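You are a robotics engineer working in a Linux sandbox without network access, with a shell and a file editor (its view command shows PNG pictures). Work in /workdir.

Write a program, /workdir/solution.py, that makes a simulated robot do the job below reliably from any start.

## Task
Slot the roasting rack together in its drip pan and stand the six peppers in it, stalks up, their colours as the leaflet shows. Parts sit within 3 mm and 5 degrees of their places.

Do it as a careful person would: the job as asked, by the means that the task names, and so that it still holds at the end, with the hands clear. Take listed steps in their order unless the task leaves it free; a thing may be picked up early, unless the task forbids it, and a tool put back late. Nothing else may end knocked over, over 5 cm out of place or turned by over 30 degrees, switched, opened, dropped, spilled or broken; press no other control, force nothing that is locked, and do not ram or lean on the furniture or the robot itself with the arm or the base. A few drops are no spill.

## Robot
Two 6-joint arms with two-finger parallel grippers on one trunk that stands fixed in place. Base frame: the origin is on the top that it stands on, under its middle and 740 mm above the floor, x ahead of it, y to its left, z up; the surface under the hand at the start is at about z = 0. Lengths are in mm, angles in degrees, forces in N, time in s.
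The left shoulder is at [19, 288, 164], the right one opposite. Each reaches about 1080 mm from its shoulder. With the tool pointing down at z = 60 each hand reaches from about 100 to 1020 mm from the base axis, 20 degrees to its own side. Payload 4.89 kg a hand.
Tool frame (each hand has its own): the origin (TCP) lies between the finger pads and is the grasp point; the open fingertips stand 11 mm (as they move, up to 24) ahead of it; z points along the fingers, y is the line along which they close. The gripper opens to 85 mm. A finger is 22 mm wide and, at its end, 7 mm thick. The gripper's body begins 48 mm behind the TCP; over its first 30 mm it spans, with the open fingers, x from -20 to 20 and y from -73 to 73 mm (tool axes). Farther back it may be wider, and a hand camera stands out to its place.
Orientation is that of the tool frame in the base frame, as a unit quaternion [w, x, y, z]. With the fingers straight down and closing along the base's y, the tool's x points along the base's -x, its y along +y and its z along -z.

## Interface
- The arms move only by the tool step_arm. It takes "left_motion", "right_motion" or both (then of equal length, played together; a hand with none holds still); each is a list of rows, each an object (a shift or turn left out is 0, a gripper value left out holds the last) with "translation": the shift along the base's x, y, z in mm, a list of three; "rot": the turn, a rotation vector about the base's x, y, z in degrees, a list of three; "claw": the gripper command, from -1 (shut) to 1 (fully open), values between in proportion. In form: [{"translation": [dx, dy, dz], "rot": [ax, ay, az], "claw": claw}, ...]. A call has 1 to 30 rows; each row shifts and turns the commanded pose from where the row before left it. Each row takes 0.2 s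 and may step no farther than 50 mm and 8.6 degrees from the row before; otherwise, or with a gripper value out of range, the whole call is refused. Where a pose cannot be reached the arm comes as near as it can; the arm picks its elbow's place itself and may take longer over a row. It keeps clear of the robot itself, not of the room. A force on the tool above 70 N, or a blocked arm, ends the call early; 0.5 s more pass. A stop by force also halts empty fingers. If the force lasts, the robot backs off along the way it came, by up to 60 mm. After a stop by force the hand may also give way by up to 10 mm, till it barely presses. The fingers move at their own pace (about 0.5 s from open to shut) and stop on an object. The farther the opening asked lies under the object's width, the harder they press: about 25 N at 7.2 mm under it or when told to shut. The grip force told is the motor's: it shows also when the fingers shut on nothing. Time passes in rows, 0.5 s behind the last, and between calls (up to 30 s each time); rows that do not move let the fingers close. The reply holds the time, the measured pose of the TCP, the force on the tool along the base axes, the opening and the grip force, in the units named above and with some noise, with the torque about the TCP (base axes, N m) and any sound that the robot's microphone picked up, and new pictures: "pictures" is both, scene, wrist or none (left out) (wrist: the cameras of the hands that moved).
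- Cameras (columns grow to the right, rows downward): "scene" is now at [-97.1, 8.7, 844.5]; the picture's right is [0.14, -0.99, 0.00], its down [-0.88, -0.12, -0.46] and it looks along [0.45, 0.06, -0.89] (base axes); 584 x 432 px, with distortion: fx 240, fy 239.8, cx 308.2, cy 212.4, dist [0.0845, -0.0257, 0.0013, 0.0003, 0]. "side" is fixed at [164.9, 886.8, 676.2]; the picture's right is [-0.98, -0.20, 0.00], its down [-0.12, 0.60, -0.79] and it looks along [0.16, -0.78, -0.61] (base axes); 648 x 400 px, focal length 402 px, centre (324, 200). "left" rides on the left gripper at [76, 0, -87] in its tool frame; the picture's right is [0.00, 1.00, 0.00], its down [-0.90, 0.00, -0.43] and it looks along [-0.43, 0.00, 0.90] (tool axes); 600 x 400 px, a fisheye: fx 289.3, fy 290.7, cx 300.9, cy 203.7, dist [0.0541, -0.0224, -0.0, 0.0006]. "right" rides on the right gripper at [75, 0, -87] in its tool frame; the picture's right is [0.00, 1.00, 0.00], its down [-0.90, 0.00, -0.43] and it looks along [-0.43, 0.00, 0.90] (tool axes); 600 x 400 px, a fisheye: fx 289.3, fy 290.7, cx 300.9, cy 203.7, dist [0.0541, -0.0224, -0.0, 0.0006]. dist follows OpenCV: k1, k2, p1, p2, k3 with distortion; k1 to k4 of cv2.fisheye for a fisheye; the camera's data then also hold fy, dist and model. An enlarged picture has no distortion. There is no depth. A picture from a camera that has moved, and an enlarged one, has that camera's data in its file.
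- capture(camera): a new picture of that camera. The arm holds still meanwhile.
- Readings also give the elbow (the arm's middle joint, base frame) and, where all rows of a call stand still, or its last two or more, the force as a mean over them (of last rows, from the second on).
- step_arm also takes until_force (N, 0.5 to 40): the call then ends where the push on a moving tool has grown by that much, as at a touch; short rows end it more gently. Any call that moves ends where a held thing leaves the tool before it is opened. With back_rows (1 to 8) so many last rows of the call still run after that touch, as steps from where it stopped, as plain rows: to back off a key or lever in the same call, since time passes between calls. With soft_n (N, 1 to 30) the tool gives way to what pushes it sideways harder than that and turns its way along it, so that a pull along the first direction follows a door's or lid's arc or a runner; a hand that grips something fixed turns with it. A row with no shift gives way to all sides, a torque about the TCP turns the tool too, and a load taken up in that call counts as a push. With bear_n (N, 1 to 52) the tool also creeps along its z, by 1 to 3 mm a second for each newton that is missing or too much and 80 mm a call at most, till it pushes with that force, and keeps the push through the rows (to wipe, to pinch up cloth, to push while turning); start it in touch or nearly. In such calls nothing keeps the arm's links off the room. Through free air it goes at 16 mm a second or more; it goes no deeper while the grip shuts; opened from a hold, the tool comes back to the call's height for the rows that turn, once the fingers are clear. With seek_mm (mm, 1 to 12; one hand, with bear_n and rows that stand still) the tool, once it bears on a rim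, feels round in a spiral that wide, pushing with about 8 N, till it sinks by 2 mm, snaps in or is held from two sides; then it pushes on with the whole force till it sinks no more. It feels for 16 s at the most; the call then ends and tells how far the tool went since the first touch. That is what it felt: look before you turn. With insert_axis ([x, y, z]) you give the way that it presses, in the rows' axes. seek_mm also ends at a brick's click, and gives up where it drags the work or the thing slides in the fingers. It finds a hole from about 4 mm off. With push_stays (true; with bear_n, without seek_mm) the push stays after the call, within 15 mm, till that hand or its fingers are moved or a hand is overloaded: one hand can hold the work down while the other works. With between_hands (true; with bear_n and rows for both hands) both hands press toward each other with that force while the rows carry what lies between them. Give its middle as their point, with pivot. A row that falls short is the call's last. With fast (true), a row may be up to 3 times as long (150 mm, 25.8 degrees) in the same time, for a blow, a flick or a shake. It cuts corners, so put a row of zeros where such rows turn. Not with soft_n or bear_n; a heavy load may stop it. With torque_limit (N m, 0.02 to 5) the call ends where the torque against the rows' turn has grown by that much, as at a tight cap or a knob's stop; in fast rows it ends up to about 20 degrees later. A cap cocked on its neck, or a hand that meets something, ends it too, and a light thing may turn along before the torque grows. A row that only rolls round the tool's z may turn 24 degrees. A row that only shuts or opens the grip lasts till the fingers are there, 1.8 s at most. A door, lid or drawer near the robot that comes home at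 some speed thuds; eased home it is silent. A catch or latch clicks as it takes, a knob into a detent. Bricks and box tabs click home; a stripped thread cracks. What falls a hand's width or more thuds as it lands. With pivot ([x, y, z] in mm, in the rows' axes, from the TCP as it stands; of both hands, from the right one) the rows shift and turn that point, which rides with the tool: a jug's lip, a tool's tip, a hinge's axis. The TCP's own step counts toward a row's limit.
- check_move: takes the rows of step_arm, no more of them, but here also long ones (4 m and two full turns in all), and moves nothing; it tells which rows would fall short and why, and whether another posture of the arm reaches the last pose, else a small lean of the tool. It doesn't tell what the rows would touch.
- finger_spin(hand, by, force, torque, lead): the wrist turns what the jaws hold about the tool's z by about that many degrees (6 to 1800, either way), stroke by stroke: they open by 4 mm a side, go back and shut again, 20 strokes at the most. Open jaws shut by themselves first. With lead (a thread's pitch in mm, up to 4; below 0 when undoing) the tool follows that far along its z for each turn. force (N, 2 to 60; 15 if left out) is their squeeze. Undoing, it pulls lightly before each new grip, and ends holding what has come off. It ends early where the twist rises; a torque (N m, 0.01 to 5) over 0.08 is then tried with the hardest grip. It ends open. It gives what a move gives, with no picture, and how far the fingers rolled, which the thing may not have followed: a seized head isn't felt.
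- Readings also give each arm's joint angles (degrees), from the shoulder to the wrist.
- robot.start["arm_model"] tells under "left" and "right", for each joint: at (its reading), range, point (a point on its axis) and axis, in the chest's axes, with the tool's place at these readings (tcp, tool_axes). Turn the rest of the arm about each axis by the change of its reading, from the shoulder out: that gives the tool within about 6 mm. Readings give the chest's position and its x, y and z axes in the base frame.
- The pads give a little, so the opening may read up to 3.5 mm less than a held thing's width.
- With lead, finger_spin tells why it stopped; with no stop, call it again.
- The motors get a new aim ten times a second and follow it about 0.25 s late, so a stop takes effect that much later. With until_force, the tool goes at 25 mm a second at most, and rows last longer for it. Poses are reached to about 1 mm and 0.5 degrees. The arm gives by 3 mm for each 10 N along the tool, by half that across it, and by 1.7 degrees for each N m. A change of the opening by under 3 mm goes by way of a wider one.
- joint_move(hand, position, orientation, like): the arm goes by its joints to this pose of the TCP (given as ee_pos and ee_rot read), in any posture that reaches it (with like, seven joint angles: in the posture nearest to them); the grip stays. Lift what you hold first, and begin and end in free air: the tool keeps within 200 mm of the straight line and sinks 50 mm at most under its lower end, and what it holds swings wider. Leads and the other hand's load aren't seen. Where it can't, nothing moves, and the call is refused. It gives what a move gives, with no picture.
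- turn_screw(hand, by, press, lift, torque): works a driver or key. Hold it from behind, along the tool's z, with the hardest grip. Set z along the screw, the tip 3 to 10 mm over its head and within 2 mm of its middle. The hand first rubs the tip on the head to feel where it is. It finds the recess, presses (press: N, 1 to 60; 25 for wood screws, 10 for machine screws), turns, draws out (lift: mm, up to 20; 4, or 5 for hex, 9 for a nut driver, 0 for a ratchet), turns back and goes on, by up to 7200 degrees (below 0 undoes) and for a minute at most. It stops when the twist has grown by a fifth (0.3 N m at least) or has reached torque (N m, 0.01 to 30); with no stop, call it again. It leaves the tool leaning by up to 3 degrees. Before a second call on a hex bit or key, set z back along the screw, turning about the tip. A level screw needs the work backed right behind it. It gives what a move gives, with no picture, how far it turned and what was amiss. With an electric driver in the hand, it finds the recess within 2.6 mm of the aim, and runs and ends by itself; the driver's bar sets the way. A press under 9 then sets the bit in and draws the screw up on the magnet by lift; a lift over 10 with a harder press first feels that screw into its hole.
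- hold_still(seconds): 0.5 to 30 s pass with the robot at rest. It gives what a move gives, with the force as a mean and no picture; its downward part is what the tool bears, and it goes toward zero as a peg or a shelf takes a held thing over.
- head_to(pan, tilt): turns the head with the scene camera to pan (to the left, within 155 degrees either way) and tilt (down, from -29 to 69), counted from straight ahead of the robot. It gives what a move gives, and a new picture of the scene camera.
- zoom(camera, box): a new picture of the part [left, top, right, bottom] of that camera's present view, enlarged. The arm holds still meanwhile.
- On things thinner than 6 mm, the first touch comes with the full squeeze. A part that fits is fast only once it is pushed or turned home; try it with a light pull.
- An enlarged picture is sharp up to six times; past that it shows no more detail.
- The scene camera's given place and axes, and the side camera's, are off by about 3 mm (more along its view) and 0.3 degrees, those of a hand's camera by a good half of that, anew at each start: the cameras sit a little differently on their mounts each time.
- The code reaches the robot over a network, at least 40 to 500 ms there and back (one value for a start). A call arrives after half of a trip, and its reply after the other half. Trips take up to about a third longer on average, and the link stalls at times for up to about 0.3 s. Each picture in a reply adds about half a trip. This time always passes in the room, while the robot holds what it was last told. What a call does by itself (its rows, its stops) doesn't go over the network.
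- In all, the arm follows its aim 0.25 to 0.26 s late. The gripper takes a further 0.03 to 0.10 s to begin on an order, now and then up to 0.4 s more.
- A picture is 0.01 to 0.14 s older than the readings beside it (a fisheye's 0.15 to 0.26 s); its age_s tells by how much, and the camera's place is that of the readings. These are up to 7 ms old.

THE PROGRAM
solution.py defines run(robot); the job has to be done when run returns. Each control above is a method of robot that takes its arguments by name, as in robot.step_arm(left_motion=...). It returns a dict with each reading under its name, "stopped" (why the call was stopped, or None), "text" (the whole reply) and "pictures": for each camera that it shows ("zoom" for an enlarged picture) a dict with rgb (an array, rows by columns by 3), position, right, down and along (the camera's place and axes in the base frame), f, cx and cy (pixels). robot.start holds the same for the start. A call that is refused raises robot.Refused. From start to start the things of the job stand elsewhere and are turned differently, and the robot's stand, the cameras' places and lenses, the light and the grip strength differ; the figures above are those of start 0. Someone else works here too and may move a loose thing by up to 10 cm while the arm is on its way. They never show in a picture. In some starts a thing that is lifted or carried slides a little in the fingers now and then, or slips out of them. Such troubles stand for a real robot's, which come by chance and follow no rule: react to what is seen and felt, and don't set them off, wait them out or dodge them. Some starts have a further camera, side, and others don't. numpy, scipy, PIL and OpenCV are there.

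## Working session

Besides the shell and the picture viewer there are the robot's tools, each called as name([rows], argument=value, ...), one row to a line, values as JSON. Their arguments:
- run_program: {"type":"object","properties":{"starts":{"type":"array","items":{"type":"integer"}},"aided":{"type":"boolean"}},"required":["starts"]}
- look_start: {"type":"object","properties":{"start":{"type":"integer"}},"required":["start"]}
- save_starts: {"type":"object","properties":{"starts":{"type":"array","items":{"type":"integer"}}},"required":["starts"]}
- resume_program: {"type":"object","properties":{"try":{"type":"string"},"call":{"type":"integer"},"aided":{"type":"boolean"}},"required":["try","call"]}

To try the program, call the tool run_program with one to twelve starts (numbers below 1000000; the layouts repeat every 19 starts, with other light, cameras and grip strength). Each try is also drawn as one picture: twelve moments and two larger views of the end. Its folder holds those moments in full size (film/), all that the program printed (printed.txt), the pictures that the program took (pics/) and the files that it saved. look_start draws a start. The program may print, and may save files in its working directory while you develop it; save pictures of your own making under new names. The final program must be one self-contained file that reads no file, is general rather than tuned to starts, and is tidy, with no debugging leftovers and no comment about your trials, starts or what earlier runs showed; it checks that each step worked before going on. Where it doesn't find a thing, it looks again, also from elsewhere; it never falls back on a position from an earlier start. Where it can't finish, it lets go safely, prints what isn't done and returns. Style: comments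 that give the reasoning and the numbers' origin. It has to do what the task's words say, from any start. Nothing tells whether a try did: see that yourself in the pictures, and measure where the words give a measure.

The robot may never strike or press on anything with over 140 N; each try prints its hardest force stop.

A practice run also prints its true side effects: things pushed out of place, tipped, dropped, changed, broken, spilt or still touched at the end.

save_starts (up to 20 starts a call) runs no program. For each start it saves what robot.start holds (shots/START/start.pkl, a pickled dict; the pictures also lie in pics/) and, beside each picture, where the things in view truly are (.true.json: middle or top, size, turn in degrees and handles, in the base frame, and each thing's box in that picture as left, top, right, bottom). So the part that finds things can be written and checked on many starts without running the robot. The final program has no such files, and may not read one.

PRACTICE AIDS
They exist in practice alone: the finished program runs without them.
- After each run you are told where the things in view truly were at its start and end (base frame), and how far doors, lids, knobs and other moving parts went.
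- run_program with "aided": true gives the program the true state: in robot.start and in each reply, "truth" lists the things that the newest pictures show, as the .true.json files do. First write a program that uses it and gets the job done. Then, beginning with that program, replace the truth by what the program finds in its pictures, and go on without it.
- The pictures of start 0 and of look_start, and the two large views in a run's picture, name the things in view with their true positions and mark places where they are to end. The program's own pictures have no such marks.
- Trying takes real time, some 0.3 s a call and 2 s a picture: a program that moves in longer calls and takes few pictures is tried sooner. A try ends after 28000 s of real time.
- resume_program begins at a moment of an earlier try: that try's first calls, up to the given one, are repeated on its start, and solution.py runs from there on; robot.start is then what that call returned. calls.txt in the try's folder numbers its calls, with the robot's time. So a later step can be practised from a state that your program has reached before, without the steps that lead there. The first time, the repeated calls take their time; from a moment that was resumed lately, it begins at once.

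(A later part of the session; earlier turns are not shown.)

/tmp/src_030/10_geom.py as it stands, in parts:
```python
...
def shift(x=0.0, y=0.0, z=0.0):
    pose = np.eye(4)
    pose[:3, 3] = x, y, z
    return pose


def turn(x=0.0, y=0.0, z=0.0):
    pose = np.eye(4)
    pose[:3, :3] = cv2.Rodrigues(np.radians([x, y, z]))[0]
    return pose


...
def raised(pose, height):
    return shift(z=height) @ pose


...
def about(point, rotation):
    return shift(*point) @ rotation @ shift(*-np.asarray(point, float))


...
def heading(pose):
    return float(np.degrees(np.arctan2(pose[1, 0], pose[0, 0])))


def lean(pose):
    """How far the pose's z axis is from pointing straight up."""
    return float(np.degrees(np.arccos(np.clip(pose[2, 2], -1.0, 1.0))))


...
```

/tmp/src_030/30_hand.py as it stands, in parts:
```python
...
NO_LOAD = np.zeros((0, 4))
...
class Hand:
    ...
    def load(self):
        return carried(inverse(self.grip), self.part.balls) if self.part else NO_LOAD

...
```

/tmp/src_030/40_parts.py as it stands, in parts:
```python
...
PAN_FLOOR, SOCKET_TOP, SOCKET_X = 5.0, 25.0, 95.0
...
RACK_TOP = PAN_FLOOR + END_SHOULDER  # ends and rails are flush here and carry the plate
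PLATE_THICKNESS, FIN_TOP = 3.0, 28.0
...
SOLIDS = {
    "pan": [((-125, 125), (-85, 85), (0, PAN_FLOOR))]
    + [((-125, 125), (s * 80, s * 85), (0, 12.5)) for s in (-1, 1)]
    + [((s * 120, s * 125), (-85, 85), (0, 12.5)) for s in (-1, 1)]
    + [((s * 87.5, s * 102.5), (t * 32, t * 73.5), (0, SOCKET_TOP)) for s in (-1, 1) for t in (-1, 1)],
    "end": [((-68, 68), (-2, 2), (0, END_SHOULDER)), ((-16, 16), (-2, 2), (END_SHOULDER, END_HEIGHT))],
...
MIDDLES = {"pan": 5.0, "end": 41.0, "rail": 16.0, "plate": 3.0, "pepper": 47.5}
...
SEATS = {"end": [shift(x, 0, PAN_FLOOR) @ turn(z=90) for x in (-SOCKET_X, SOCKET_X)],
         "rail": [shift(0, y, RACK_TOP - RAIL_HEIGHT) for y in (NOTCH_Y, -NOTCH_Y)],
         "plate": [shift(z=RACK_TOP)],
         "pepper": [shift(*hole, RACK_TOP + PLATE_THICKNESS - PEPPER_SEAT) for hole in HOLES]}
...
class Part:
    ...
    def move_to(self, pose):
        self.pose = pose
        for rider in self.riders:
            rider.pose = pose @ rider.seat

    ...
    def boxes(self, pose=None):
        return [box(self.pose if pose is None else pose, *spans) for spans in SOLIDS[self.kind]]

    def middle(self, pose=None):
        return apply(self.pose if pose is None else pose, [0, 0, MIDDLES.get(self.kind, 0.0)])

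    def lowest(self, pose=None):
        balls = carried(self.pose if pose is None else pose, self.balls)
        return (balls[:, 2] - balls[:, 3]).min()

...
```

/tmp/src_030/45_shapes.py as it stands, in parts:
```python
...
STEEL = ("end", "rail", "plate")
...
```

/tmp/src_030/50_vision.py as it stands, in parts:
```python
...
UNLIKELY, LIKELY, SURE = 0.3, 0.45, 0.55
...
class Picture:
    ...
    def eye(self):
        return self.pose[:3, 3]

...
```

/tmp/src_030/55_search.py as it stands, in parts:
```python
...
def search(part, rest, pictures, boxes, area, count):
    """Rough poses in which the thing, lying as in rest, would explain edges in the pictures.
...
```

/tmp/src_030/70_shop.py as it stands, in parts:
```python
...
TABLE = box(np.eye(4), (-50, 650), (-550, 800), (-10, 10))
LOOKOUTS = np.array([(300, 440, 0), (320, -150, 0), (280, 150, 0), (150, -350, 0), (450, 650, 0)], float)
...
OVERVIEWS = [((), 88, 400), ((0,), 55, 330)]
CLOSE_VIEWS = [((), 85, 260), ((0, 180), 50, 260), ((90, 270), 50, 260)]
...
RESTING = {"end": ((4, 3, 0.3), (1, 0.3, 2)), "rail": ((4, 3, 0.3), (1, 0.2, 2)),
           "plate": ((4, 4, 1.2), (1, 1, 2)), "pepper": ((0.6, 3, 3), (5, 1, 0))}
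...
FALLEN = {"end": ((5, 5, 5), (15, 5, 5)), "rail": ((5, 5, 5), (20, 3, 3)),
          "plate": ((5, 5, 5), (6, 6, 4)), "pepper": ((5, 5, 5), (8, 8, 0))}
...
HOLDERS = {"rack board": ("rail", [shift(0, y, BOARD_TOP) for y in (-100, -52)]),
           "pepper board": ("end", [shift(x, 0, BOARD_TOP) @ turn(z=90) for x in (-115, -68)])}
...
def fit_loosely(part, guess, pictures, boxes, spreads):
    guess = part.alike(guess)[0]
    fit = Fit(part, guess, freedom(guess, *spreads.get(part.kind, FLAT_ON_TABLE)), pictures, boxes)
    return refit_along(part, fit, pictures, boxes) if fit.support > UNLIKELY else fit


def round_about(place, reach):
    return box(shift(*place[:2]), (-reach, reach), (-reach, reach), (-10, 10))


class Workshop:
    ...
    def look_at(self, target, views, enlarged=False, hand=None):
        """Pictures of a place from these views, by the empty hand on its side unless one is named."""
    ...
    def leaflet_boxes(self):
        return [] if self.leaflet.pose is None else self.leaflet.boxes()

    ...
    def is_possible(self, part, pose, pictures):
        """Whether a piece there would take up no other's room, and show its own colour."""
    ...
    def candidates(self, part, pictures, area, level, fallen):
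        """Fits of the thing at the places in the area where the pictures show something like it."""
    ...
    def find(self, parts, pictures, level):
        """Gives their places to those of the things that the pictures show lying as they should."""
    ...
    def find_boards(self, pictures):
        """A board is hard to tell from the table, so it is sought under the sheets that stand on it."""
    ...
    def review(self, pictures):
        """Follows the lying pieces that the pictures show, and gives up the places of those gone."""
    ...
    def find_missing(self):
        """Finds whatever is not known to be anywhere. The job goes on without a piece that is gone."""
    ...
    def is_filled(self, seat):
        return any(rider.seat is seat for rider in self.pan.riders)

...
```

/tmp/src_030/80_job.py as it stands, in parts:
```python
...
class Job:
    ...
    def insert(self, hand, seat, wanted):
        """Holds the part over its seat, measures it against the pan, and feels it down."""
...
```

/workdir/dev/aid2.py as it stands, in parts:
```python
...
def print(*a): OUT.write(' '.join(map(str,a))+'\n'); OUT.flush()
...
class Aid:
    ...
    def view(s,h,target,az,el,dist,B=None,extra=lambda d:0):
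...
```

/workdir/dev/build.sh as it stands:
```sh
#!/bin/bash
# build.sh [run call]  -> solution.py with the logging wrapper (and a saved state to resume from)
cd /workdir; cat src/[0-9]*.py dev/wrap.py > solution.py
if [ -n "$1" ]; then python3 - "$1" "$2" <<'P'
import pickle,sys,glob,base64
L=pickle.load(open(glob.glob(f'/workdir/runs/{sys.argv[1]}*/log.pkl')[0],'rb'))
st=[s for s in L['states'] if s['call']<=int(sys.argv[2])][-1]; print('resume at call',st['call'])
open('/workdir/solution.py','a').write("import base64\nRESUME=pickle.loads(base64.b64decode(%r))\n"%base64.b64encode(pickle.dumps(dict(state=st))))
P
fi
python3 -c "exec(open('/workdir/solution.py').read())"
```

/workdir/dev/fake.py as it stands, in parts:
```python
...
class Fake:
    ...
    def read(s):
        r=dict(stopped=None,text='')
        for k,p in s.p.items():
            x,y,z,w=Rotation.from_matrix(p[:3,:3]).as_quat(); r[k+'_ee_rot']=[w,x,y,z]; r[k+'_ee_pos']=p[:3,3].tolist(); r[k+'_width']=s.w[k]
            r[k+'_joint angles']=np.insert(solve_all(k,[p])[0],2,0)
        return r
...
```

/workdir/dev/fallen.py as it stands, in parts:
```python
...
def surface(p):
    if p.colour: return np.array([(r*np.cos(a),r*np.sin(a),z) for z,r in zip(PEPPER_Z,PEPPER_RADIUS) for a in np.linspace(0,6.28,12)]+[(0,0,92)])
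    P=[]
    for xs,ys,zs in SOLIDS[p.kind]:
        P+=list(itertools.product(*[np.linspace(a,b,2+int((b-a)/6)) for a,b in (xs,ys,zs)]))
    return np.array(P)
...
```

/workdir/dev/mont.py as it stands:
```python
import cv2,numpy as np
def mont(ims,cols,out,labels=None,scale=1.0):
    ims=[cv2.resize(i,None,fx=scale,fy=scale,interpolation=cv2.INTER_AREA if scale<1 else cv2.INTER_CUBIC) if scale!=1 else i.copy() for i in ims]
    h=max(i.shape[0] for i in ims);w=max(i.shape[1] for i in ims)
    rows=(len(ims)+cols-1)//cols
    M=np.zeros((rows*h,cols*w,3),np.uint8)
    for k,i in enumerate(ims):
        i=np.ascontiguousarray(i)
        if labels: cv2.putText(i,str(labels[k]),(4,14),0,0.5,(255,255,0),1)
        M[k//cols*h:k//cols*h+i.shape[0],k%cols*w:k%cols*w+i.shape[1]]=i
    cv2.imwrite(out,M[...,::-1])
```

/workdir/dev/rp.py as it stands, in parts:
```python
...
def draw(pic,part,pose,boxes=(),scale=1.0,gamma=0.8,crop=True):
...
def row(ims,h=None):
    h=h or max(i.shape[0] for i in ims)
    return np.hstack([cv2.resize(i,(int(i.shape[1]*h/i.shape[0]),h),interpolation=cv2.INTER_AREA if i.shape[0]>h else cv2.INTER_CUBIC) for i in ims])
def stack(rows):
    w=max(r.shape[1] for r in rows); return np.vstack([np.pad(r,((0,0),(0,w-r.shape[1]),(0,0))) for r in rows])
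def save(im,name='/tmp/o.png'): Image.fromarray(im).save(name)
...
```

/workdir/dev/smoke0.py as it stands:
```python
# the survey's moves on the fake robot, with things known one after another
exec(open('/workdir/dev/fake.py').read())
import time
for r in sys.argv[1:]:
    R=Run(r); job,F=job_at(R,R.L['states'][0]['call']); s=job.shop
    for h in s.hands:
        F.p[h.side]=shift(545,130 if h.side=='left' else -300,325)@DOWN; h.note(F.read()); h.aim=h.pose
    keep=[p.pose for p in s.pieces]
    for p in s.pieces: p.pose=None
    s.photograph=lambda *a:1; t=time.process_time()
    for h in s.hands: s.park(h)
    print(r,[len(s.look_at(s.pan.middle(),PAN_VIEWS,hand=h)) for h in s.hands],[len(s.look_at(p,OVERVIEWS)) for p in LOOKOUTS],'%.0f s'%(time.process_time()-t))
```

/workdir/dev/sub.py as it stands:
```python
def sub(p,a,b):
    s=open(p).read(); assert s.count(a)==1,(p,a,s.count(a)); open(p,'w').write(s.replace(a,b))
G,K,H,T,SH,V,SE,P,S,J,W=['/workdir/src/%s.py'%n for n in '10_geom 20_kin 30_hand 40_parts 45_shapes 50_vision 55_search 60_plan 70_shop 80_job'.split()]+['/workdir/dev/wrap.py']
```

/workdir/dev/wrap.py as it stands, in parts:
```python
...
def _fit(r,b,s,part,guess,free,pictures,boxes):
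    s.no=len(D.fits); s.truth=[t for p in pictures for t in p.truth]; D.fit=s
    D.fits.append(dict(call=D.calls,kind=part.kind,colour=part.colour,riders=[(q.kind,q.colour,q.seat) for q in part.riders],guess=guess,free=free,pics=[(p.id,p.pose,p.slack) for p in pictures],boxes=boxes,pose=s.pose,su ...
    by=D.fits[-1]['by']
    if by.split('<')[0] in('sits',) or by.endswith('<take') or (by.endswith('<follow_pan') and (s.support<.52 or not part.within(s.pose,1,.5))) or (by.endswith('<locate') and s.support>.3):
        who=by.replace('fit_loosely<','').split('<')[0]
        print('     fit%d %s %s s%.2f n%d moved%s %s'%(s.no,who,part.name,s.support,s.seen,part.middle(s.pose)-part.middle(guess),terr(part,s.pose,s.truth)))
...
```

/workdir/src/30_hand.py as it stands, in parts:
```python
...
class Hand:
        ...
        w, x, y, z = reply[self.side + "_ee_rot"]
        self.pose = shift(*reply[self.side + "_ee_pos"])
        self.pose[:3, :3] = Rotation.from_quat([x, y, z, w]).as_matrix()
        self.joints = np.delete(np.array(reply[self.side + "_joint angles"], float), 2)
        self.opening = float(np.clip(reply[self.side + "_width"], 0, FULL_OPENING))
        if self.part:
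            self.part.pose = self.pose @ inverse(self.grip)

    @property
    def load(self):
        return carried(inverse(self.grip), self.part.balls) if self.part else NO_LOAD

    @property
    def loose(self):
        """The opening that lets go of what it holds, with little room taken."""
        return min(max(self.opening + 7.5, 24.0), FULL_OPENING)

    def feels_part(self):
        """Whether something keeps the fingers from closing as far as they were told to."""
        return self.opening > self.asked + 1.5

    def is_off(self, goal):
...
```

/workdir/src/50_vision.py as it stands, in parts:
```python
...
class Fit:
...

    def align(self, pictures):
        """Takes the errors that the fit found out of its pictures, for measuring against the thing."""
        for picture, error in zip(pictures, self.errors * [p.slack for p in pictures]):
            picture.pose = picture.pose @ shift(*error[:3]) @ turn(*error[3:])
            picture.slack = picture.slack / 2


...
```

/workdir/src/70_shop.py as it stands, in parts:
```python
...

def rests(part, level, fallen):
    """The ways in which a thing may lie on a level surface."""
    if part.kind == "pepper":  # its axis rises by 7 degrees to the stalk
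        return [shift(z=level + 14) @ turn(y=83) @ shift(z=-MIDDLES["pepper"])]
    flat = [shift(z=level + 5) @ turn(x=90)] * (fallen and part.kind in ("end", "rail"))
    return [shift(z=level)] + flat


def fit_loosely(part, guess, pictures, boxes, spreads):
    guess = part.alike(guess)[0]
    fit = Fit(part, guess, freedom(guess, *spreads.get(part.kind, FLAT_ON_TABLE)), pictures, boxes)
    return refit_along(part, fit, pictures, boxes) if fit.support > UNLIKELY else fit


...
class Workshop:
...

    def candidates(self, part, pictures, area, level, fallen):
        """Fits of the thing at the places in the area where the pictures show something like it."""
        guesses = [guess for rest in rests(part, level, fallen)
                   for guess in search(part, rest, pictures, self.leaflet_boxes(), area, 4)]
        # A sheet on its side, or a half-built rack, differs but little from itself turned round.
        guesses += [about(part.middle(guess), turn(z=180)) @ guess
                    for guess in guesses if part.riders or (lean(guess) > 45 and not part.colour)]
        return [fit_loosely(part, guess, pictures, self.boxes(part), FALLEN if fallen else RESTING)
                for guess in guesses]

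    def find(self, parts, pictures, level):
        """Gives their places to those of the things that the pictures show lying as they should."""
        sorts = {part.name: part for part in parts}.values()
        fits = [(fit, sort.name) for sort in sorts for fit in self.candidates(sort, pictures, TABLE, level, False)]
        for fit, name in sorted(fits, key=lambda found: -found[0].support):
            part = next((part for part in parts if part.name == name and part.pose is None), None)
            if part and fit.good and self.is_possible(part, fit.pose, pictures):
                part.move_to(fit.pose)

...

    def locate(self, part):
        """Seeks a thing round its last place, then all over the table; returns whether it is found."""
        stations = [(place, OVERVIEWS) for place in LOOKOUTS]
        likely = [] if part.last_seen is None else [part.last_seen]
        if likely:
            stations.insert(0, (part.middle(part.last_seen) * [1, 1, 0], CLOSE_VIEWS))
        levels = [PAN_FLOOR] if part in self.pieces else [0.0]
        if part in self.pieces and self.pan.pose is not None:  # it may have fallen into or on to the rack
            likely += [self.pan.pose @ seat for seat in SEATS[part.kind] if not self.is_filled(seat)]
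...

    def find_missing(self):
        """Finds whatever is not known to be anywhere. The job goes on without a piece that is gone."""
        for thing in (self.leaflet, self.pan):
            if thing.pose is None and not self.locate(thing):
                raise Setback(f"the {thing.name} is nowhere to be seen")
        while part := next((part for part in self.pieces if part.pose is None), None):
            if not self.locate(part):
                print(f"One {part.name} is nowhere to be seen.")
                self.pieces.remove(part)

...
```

```bash
cd /workdir; cat > /tmp/a.py <<'E'
exec(open('/workdir/dev/rp.py').read().split("if __name__")[0])
def P(n,d='/workdir/runs/031_start393/pics/'):
    f=glob.glob(d+'%03d_*.json'%n)[0]; j=json.load(open(f)); j['rgb']=np.array(Image.open(f[:-4]+'png').convert('RGB')); return Picture(j,NO_LOAD,None)
rail=Part('rail'); other=Part('rail'); other.pose=shift(238,455,10)@turn(z=-90); rows=[]
for ns in ((82,87),(94,100),(106,112,117),(121,126,130)):
    pics=[P(n) for n in ns]
    f=fit_loosely(rail,shift(190,455,10)@turn(z=-90),pics,other.boxes(),FALLEN)
    print(ns,f.support,f.seen,rail.middle(f.pose))
    rows.append(row([draw(p,rail,f.pose,other.boxes(),1.5,crop=len(ns)==2) for p in pics],380))
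save(stack([np.hstack(rows[:2])]+rows[2:]))
E
python3 /tmp/a.py
```

```text
(82, 87) 0.5185496130721415 348 [190.15 454.3   27.49]
(94, 100) 0.6324656047517726 313 [189.39 454.63  27.54]
(106, 112, 117) 0.7183609970419815 469 [190.25 454.02  24.97]
(121, 126, 130) 0.6937797182350386 478 [190.08 454.84  24.08]
```

View /tmp/o.png

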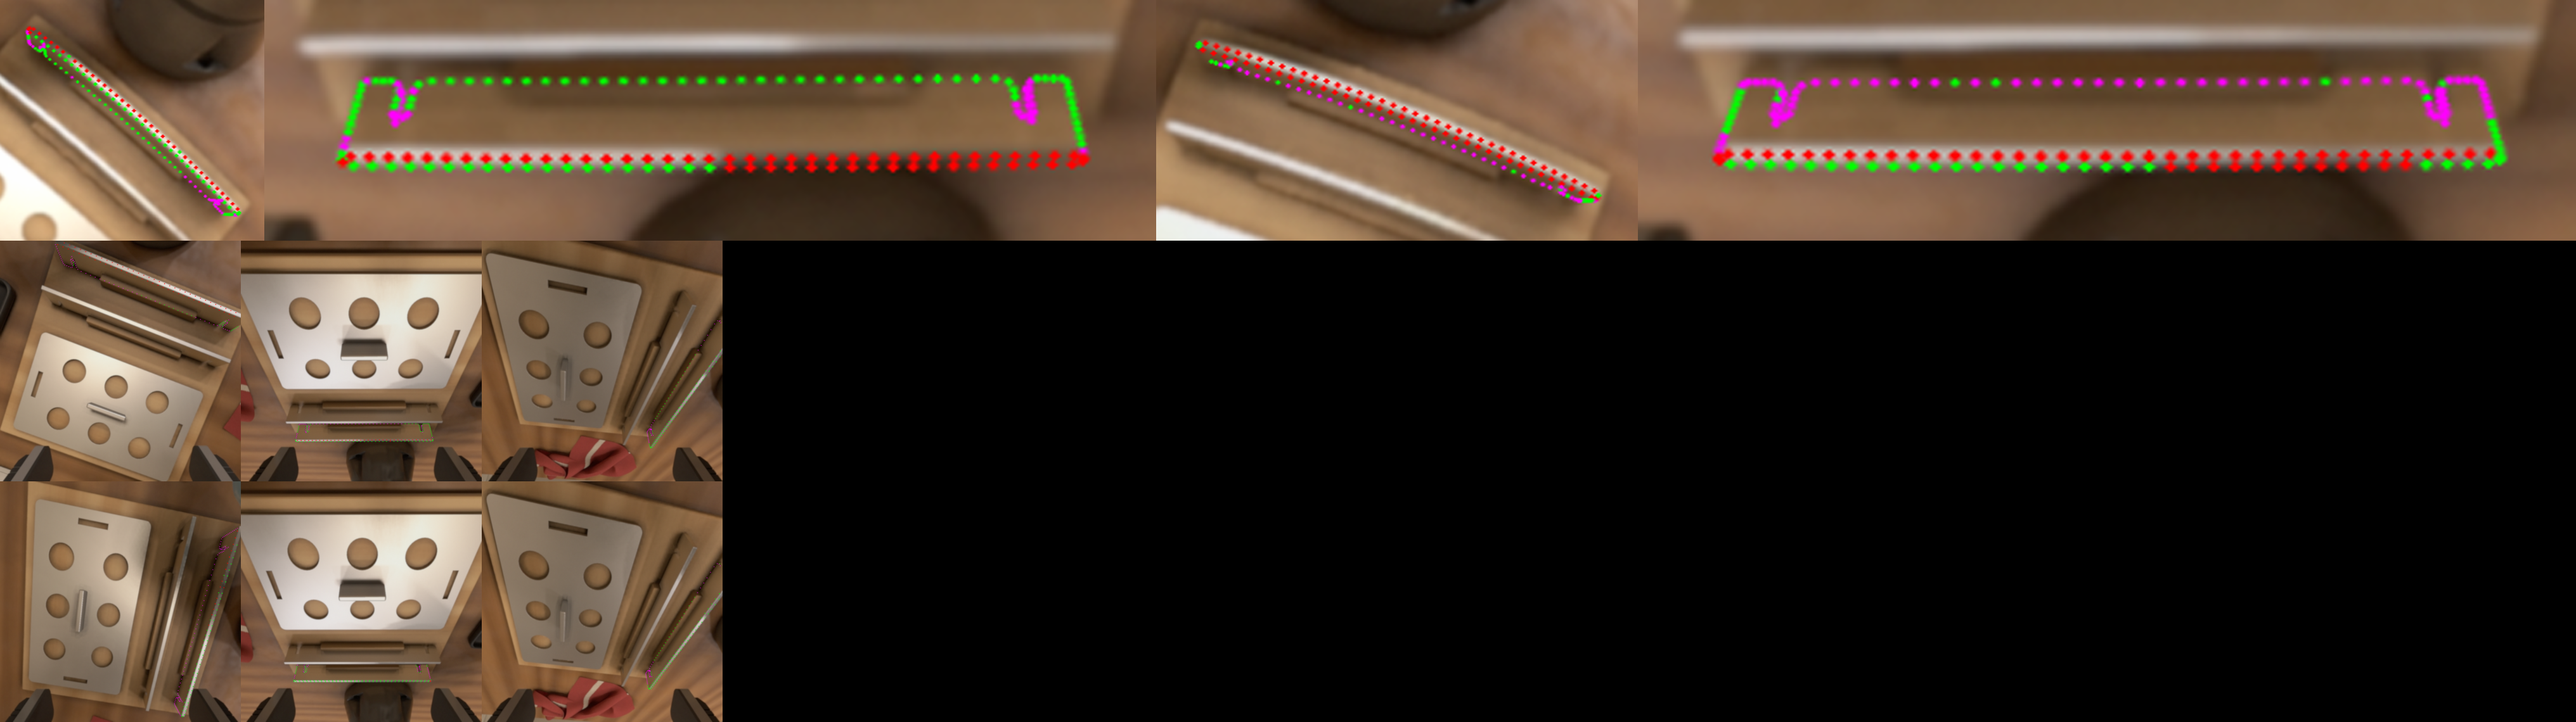

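```bash
cd /workdir; cat > /tmp/a.py <<'E'
exec(open('/workdir/dev/rp.py').read().split("if __name__")[0])
def P(n,d='/workdir/runs/031_start393/pics/'):
    f=glob.glob(d+'%03d_*.json'%n)[0]; j=json.load(open(f)); j['rgb']=np.array(Image.open(f[:-4]+'png').convert('RGB')); return Picture(j,NO_LOAD,None)
rail=Part('rail'); other=Part('rail'); other.pose=shift(238,455,10)@turn(z=-90); plate=Part('plate'); plate.pose=shift(340,455,10)@turn(z=-90)
for ns,level in (((69,74,82,87),10),((94,100),5)):
    pics=[P(n) for n in ns]
    for boxes in ([],other.boxes()+plate.boxes()):
      t=time.time(); G=search(rail,shift(z=level),pics,boxes,TABLE,8); print(ns,len(boxes),'%.1fs'%(time.time()-t))
      for g in G:
        f=fit_loosely(rail,g,pics,boxes,RESTING if level==10 else FALLEN); print('   ',rail.middle(g),'%.0f'%heading(g),'-> %.2f'%f.support,f.seen,rail.middle(f.pose),'%.0f'%lean(f.pose))
E
python3 /tmp/a.py; sed -n 95,147p src/45_shapes.py
```

```text
(69, 74, 82, 87) 0 0.6s
    [239.99 452.85  26.  ] -90 -> 0.49 584 [239.54 454.3   26.  ] 0
    [192.05 456.82  26.  ] 90 -> 0.44 605 [191.52 454.77  26.01] 2
    [240.04 427.77  26.  ] 90 -> 0.49 584 [239.52 454.18  26.01] 0
    [239.66 487.07  26.  ] -90 -> 0.31 518 [241.55 490.35  26.  ] 0
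    [191.7  496.75  26.  ] -90 -> 0.37 523 [191.04 500.5   25.98] 2
    [240.25 390.87  26.  ] 91 -> 0.34 613 [239.7  392.59  25.99] 0
    [193.15 430.57  26.  ] 91 -> 0.44 606 [191.78 453.94  26.01] 2
    [239.93 517.66  26.  ] -90 -> 0.38 447 [239.12 520.88  26.01] 1
(69, 74, 82, 87) 3 0.5s
    [239.99 452.85  26.  ] -90 -> 0.50 548 [239.53 454.29  26.  ] 0
    [192.05 456.82  26.  ] 90 -> 0.44 605 [191.52 454.77  26.01] 2
    [240.04 427.77  26.  ] 90 -> 0.29 587 [241.21 428.73  26.  ] 0
    [239.66 487.07  26.  ] -90 -> 0.44 485 [239.08 486.99  26.02] 0
    [191.7  496.75  26.  ] -90 -> 0.37 523 [191.04 500.5   25.98] 2
    [240.25 390.87  26.  ] 91 -> 0.34 601 [239.88 391.38  25.99] 0
    [193.15 430.57  26.  ] 91 -> 0.44 606 [191.78 453.94  26.01] 2
    [239.93 517.66  26.  ] -90 -> 0.39 428 [238.97 519.69  26.  ] 1
(94, 100) 0 0.3s
    [236.12 454.65  21.  ] -90 -> 0.69 256 [237.56 454.35  25.85] 6
    [186.77 455.94  21.  ] 90 -> 0.61 336 [189.09 454.69  25.75] 5
    [236.1  428.93  21.  ] 90 -> 0.68 256 [235.33 454.11  24.14] 11
    [186.64 481.41  21.  ] -90 -> 0.60 319 [185.84 457.76  22.39] 9
(94, 100) 3 0.3s
    [186.74 454.72  21.  ] 90 -> 0.61 338 [189.05 454.54  25.58] 5
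    [186.92 481.85  21.  ] 90 -> 0.59 332 [185.75 453.28  21.8 ] 8
    [187.33 428.89  21.  ] -90 -> 0.61 315 [186.03 452.19  22.65] 10
    [187.05 518.45  21.  ] -90 -> 0.33 345 [191.14 518.18  21.67] 9
    [187.52 403.81  21.  ] 91 -> 0.45 324 [186.53 406.64  23.31] 11
def rim_outline(eye):
    """The samples of the pan's rim that the eye sees aslant, and the way out of it there."""
    points, out = RIM_SKIN.transpose(1, 0, 2)
    aslant = np.abs((out * unit(eye - points)).sum(1)) < np.sin(RING[1] / 2)
    return points[aslant], out[aslant]


RING = np.radians(np.arange(0, 360, 5))
STANDING = turn(x=90)
EDGES = {
    "end": prism(mirrored([(67, 0), (68, 3), (68, 60), (58.5, 60), (56.5, 58), (56.5, 44), (51.5, 44),
                           (51.5, 58), (49.5, 60), (16, 60), (16, 74), (11, 82)]), -2, 2, STANDING),
    "rail": prism(mirrored([(90.6, 0), (92.6, 3), (92.6, 16), (97.4, 16), (97.4, 3), (99.4, 0),
                            (110, 0), (110, 32)]), -2, 2, STANDING),
    "plate": plate_edges(),
    "pepper board": board_edges("pepper board"),
    "rack board": board_edges("rack board"),
    "leaflet": leaflet_edges(),
}
RIM_SKIN = rim_skin()
# At its glossy rim a pepper mirrors what is round it, and so looks 0.25 mm slimmer than it is.
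PEPPER_SKIN = np.array([(r * np.cos(angle), r * np.sin(angle), z)
                        for z, r in zip(PEPPER_Z, PEPPER_RADIUS - 0.25) for angle in RING])
# Mixes of red, green and blue in which each thing is brighter than the wood and all else round it.
# Steel mirrors the wood in its upright faces, so its mix holds only for faces that look up.
STEEL = ("end", "rail", "plate")
TINTS = {"pan": (-0.8, 0.0, 0.9), "red": (0.45, -0.9, 0.0), "green": (-0.85, 0.75, -0.25),
         "yellow": (0.0, 0.45, -0.9), "pepper board": (0.2, 0.6, 0.0), "rack board": (0.2, 0.6, 0.0),
         "leaflet": (-0.2, 0.0, 0.8)} | dict.fromkeys(STEEL, (-0.4, 0.0, 1.0))


def contour(kind, pose, eye):
    """The places where a thing shows an edge to the eye, in the base frame.

    Returns the points, the edge's direction, the way out of the thing, and whether the thing's
    tint is to be seen on the inside."""
    local_eye, up = apply(inverse(pose), eye), pose[2, :3]
    if kind not in EDGES:
        points, out = (rim_outline if kind == "pan" else pepper_outline)(local_eye)
        direction, tinted = unit(np.cross(out, local_eye - points)), np.ones(len(points), bool)
    else:
        points, direction = EDGES[kind][:, 0], EDGES[kind][:, 1]
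        normals = EDGES[kind][:, 2:]
        facing = (normals * unit(local_eye - points)[:, None]).sum(2) > 0.06
        # Of the faces in view the more upward one counts as the inside.
        rank = np.where(facing, normals @ up, -2.0)
        inner = rank.argmax(1)
        inside, other = normals[np.arange(len(points)), inner], normals[np.arange(len(points)), 1 - inner]
        out = unit(other - inside * (other * inside).sum(1, keepdims=True))
        tinted = (rank.min(1) < 0.6) & ((rank.max(1) > 0.6) | (kind not in STEEL))
        keep = facing.any(1)
        points, direction, out, tinted = points[keep], direction[keep], out[keep], tinted[keep]
    return apply(pose, points), direction @ pose[:3, :3].T, out @ pose[:3, :3].T, tinted
```

```bash
cd /workdir; cat > dev/slip.py <<'E'
# the first search's pictures in plain runs: three captures in a row after the survey
import glob,cv2,sys,numpy as np,os
rows=[]
for r in sys.argv[1:]:
    d='/workdir/runs/'+r
    f=sorted(glob.glob(d+'/pics/*.png'),key=lambda s:int(s.split('/')[-1].split('_')[0]))
    kinds=[os.path.basename(x)[:-4].split('_')[1] for x in f]
    first=[i for i,k in enumerate(kinds) if k=='zoom'][1]
    for i in range(first,len(f)-5):
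        if kinds[i]==kinds[i+1]==kinds[i+2]!='zoom' and kinds[i+3]=='zoom':
            print(r,os.path.basename(f[i])); ims=[cv2.imread(x) for x in (f[i-1],f[i+3],f[i+4],f[i+5])]
            rows.append(np.hstack([cv2.resize(m,(380,380),interpolation=cv2.INTER_AREA) for m in ims])); cv2.putText(rows[-1],r,(5,20),0,.7,(255,255,255),2)
cv2.imwrite('/tmp/o.png',np.vstack(rows))
E
python3 dev/slip.py 030_start385 030_start389 031_start480017
```

```text
030_start385 205_left.png
030_start389 156_right.png
031_start480017 190_right.png
```

View /tmp/o.png

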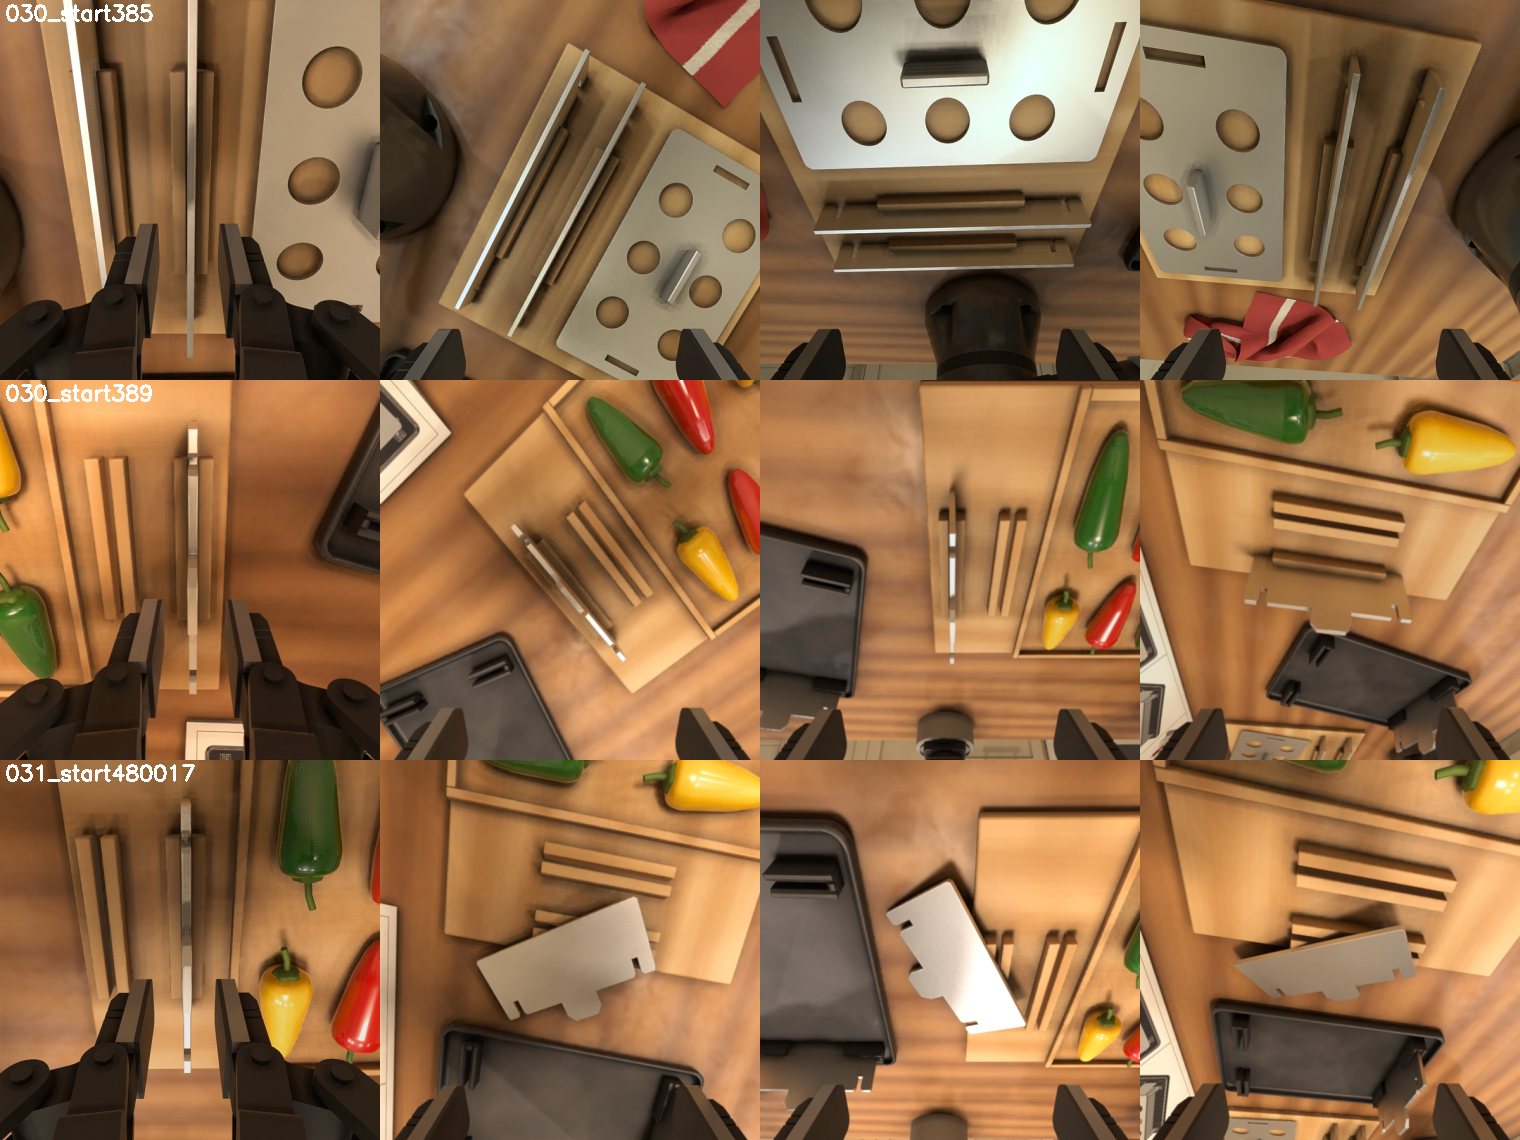

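```bash
cd /workdir; python3 - <<'E'
exec(open('dev/sub.py').read())
s=open(S).read()
a=s.index('def rests('); b=s.index('def fit_loosely')
s=s[:a]+'''def resting(part, level):
    """How a thing should lie on a level surface."""
    if part.kind == "pepper":  # its axis rises by 7 degrees to the stalk
        return shift(z=level + 14) @ turn(y=83) @ shift(z=-MIDDLES["pepper"])
    return shift(z=level)


def toppled(part, level, propped):
    """How else a sheet may lie: flat; or propped up at a side or an end, on a holder or on the rack."""
    if part.kind not in ("end", "rail"):
        return []
    poses = [turn(x=90)]
    if propped:
        slopes = np.degrees(np.arcsin(np.array([25, 55]) / np.ptp(SOLIDS[part.kind][0][0])))
        poses += [turn(x=50), turn(x=130)] + [turn(y=slope) for slope in slopes]
        poses += [turn(y=slope) @ turn(x=90) for slope in (*slopes, *-slopes)]
    return [raised(pose, level + 3 - part.lowest(pose)) for pose in poses]


'''+s[b:]
a=s.index('    def candidates('); b=s.index('    def find(')
s=s[:a]+'''    def candidates(self, part, rests, pictures, area, spreads):
        """Fits of the thing at the places in the area where the pictures show something like it."""
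        known = [solid for other in [self.leaflet] + self.pieces if other.pose is not None for solid in other.boxes()]
        guesses = [guess for rest in rests for guess in search(part, rest, pictures, known, area, 4)]
        # A sheet on its side, or a half-built rack, differs but little from itself turned round.
        guesses += [about(part.middle(guess), turn(z=180)) @ guess for guess in guesses if part.riders]
        guesses += [guess @ about(part.middle(np.eye(4)), turn(y=180))
                    for guess in guesses if lean(guess) > 45 and not part.colour]
        return [fit_loosely(part, guess, pictures, self.boxes(part), spreads) for guess in guesses]

'''+s[b:]
a=s.index('    def locate('); b=s.index('    def find_missing(')
s=s[:a]+'''    def suspects(self, part, place, pictures, propped):
        """Where the pictures of a place may show a missing thing, the likeliest first."""
        likely = [] if part.last_seen is None else [part.last_seen]
        likely += [home for kind, home in self.homes if kind == part.kind]
        levels = [PAN_FLOOR] if part in self.pieces else [0.0]
        if part in self.pieces and self.pan.pose is not None:  # it may have fallen into or on to the rack
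            likely += [self.pan.pose @ seat for seat in SEATS[part.kind] if not self.is_filled(seat)]
            levels += [RACK_TOP] * bool(self.pan.riders) + [RACK_TOP + FIN_TOP] * bool(part.colour)
        rests = [rest for level in levels
                 for rest in [resting(part, level)] + toppled(part, level, propped and level < RACK_TOP)]
        fits = [fit_loosely(part, guess, pictures, self.boxes(part), FALLEN) for guess in likely]
        fits += self.candidates(part, rests, pictures, round_about(place, 220), FALLEN)
        return [fit.pose for fit in sorted(fits, key=lambda fit: -fit.evidence)
                if fit.support > UNLIKELY and fit.seen > 40 and self.is_possible(part, fit.pose, pictures)]

    def sightings(self, part):
        """Fits of a missing thing in close views: round its last place first, then all over the table."""
        stations = [(place, OVERVIEWS) for place in LOOKOUTS]
        if part.last_seen is not None:
            stations.insert(0, (part.middle(part.last_seen) * [1, 1, 0], CLOSE_VIEWS))
        for place, views in stations:
            if not (pictures := self.look_at(place, views)):
                continue
            self.review(pictures)
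            poses = self.suspects(part, place, pictures, views is CLOSE_VIEWS)
            for _ in range(3):
                if not poses:
                    break
                spot = part.middle(poses[0])
                close = self.look_at(spot, CLOSE_VIEWS, True) or pictures
                is_near = [np.linalg.norm(part.middle(pose) - spot) < 60 for pose in poses]
                fits = [fit_loosely(part, pose, close, self.boxes(part), FALLEN)
                        for pose in list(itertools.compress(poses, is_near))[:8]]
                poses = [pose for pose, done in zip(poses, is_near) if not done]
                # A few of a sheet's straight edges also fit the rack's or the pan's, so most must show.
                fewest = 90 * len(close) * (part.kind in STEEL)
                fits = [fit for fit in fits if fit.seen > fewest and self.is_possible(part, fit.pose, close)]
                if fits:
                    yield max(fits, key=lambda fit: fit.support), pictures

    def locate(self, part):
        """Seeks a thing till it is seen for sure, or else takes the best sighting; returns whether it has one."""
        found = []
        for fit, pictures in self.sightings(part):
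            found += [(fit, pictures)] * int(fit.good)
            if fit.good and fit.support > (SURE if part.kind in STEEL else LIKELY):
                break
        if found:
            fit, pictures = max(found, key=lambda sighting: sighting[0].support)
            part.move_to(fit.pose)
            self.find_boards(pictures)
        return bool(found)

'''+s[b:]
open(S,'w').write(s)
sub(S,'''        fits = [(fit, sort.name) for sort in sorts for fit in self.candidates(sort, pictures, TABLE, level, False)]
''','''        fits = [(fit, sort.name) for sort in sorts
                for fit in self.candidates(sort, [resting(sort, level)], pictures, TABLE, RESTING)]
''')
sub(V,'''    def align(self''','''    @property
    def evidence(self):
        """How far it stands above chance, which matters less the more points are in view."""
        return (self.support - UNLIKELY) * np.sqrt(self.seen)

    def align(self''')
sub(W,"(by.endswith('<locate') and s.support>.3)","(by.endswith('<sightings') and s.support>.45)")
E
python3 --version; cat dev/events.py
```

```text
Python 3.13.15

# ---- practice only: staged mishaps, to exercise the recovery
D.limit=2200; D.setbacks=-25; D.rng=None; D.plan={}; D.drop=None; D.step=-1; D.seat=None
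def _stage(job,name,seat):
    s=job.shop
    if D.rng is None:
        D.rng=np.random.default_rng(int(abs(s.pan.pose[0,3])*1e4)); r=D.rng
        steps=list(r.choice(5,2,replace=False))+list(5+r.choice(6,3,replace=False))
        D.plan={int(k):str(r.choice(KINDS)) for k in steps}; print('PLAN',D.plan)
    k=len(s.pan.riders); ev=D.plan.pop(k,None); r=D.rng
    if not ev: return
    a=r.uniform(0,2*np.pi); d=r.uniform(30,90)*np.array([np.cos(a),np.sin(a),0])
    if ev=='drop': D.drop=r.uniform(0.45,0.9) if k>4 else r.uniform(0.2,0.9)
    elif ev=='pan': D.pan=(d,r.uniform(-12,12))
    elif ev=='part': D.part=(d,r.uniform(-25,25))
    print('EVENT',ev,name,d,D.drop)
D.pan=D.part=None
KINDS=['drop']
wrap(Job,'advance',None,_stage)
def _moved_pan(job,hand,seat,wanted):
    pan=job.shop.pan; d,y=D.pan; D.pan=None; M=shift(*d)@about(pan.pose[:3,3],turn(z=y)); old=pan.pose; pan.move_to(M@pan.pose)
    pl=Planner(job.shop,hand.part,seat).placing(hand,hand.grip,hand.loose)
    if pl is None: pan.move_to(old); print('EVENT pan skipped'); return wanted
    return pl[1]
_insert=Job.insert
Job.insert=lambda job,hand,seat,wanted:_insert(job,hand,seat,_moved_pan(job,hand,seat,wanted) if D.pan else wanted)
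_take=Job.take
def take(job,hand,part,pose,grasp):
    if D.part and not hand.other.part:
        d,y=D.part; D.part=None; M=shift(*d)@about(part.middle(),turn(z=y))
        if np.isfinite(solve_all(hand.side,[backed(M@pose@grasp.pose,APPROACH)])).all(): part.pose=M@part.pose; pose=M@pose
        else: print('EVENT part skipped')
    return _take(job,hand,part,pose,grasp)
Job.take=take
_play=Hand.play
def play(h,poses,opening=None,**k):
    if D.drop is not None and h.part and not h.other.part and len(poses)>7 and sys._getframe(1).f_code.co_name=='travel':
        n=int(min(D.drop,1)*(len(poses)-3))+1; D.drop=None; _play(h,poses[:n]); print('EVENT letting fall at',h.part.middle(),'lean %.0f'%lean(h.part.pose))
        p,a,h.part=h.part,h.asked,None; _play(h,[h.aim]*4,h.opening+14); h.part=p; return _play(h,[h.aim]*4,a)
    return _play(h,poses,opening,**k)
Hand.play=play
```

```bash
cd /workdir; python3 - <<'E'
exec(open('dev/sub.py').read())
sub(S,'''        poses += [turn(x=50), turn(x=130)] + [turn(y=slope) for slope in slopes]
        poses += [turn(y=slope) @ turn(x=90) for slope in (*slopes, *-slopes)]
''','''        poses += [turn(x=50)] + [turn(y=slope) @ turn(x=roll) for slope in slopes for roll in (0, 90)]
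''')
sub(S,'''        known = [solid for other in [self.leaflet] + self.pieces if other.pose is not None for solid in other.boxes()]
        guesses = [guess for rest in rests for guess in search(part, rest, pictures, known, area, 4)]
''','''        twins = [other for other in self.pieces if other.name == part.name and other.pose is not None]
        ignored = self.leaflet_boxes() + [solid for twin in twins for solid in twin.boxes()]
        guesses = [guess for rest in rests for guess in search(part, rest, pictures, ignored, area, 4)]
''')
E
cat > /tmp/a.py <<'E'
exec(open('/workdir/dev/rp.py').read().split("if __name__")[0])
def P(n,d):
    f=glob.glob('/workdir/runs/'+d+'/pics/%03d_*.json'%n)[0]; j=json.load(open(f)); j['rgb']=np.array(Image.open(f[:-4]+'png').convert('RGB')); return Picture(j,NO_LOAD,None)
def shop():
    s=Workshop.__new__(Workshop); s.leaflet,s.pan=Part('leaflet'),Part('pan'); s.boards=[Part(k) for k in HOLDERS]; s.homes=[]
    s.pieces=[Part(k) for k in ("plate", "end", "end", "rail", "rail")]; return s
s=shop(); s.pieces[3].pose=shift(238,455,10)@turn(z=-90); s.pieces[0].pose=shift(340,455,10)@turn(z=-90); rail=s.pieces[4]
pics=[P(n,'031_start393') for n in (94,100)]
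for pr in (False,True):
    t=time.time(); R=s.suspects(rail,LOOKOUTS[0],pics,pr); print(len(R),time.time()-t)
    for p in R[:7]: print('  ',rail.middle(p),'%.0f %.0f'%(heading(p),lean(p)))
s=shop(); e=s.pieces[1]; fs=sorted(glob.glob('/workdir/runs/031_start480017/pics/*.png')); i=[k for k,f in enumerate(fs) if '190_right' in f][0]
pics=[P(int(os.path.basename(f)[:3]),'031_start480017') for f in fs[i:i+3]]
t=time.time(); R=s.suspects(e,np.array([340,-107,0.]),pics,True); print(len(R),time.time()-t)
for p in R[:7]: print('  ',e.middle(p),'%.0f %.0f'%(heading(p),lean(p)))
E
python3 /tmp/a.py
```

```text
8 2.2323031425476074
   [189.19 454.46  25.82] 90 5
   [387.14 454.55   5.44] 90 104
   [185.89 453.55  22.63] 90 10
   [185.24 456.18  21.22] 90 8
   [290.86 454.13   5.87] 90 89
   [291.08 453.83   5.68] -90 92
   [387.76 454.7    6.14] -90 87
24 10.122550964355469
   [189.19 454.46  25.82] 90 5
   [387.14 454.55   5.44] 90 104
   [185.89 453.55  22.63] 90 10
   [185.24 456.18  21.22] 90 8
   [290.86 454.13   5.87] 90 89
   [291.08 453.83   5.68] -90 92
   [387.76 454.7    6.14] -90 87
3 10.44763970375061
   [355.6  -22.83  13.45] -150 105
   [367.12 -40.37  19.68] 30 74
   [250.57 109.13  51.37] 89 4
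```

```bash
cd /workdir; python3 - <<'E'
exec(open('dev/sub.py').read())
E='/workdir/dev/events.py'
sub(E,"steps=list(r.choice(5,2,replace=False))+list(5+r.choice(6,3,replace=False))","steps=[r.integers(2),2+r.integers(2),5+r.integers(6)]+[4]*int(r.integers(2))")
sub(E,"D.drop=r.uniform(0.45,0.9) if k>4 else r.uniform(0.2,0.9)","D.drop=r.uniform(0,0.25)")
E
dev/build.sh; cat dev/events.py >> solution.py; python3 -c "exec(open('/workdir/solution.py').read())"; python3 dev/smoke0.py 032_start393
```

```text
032_start393 [5, 5] [2, 2, 2, 2, 2] 6 s
```

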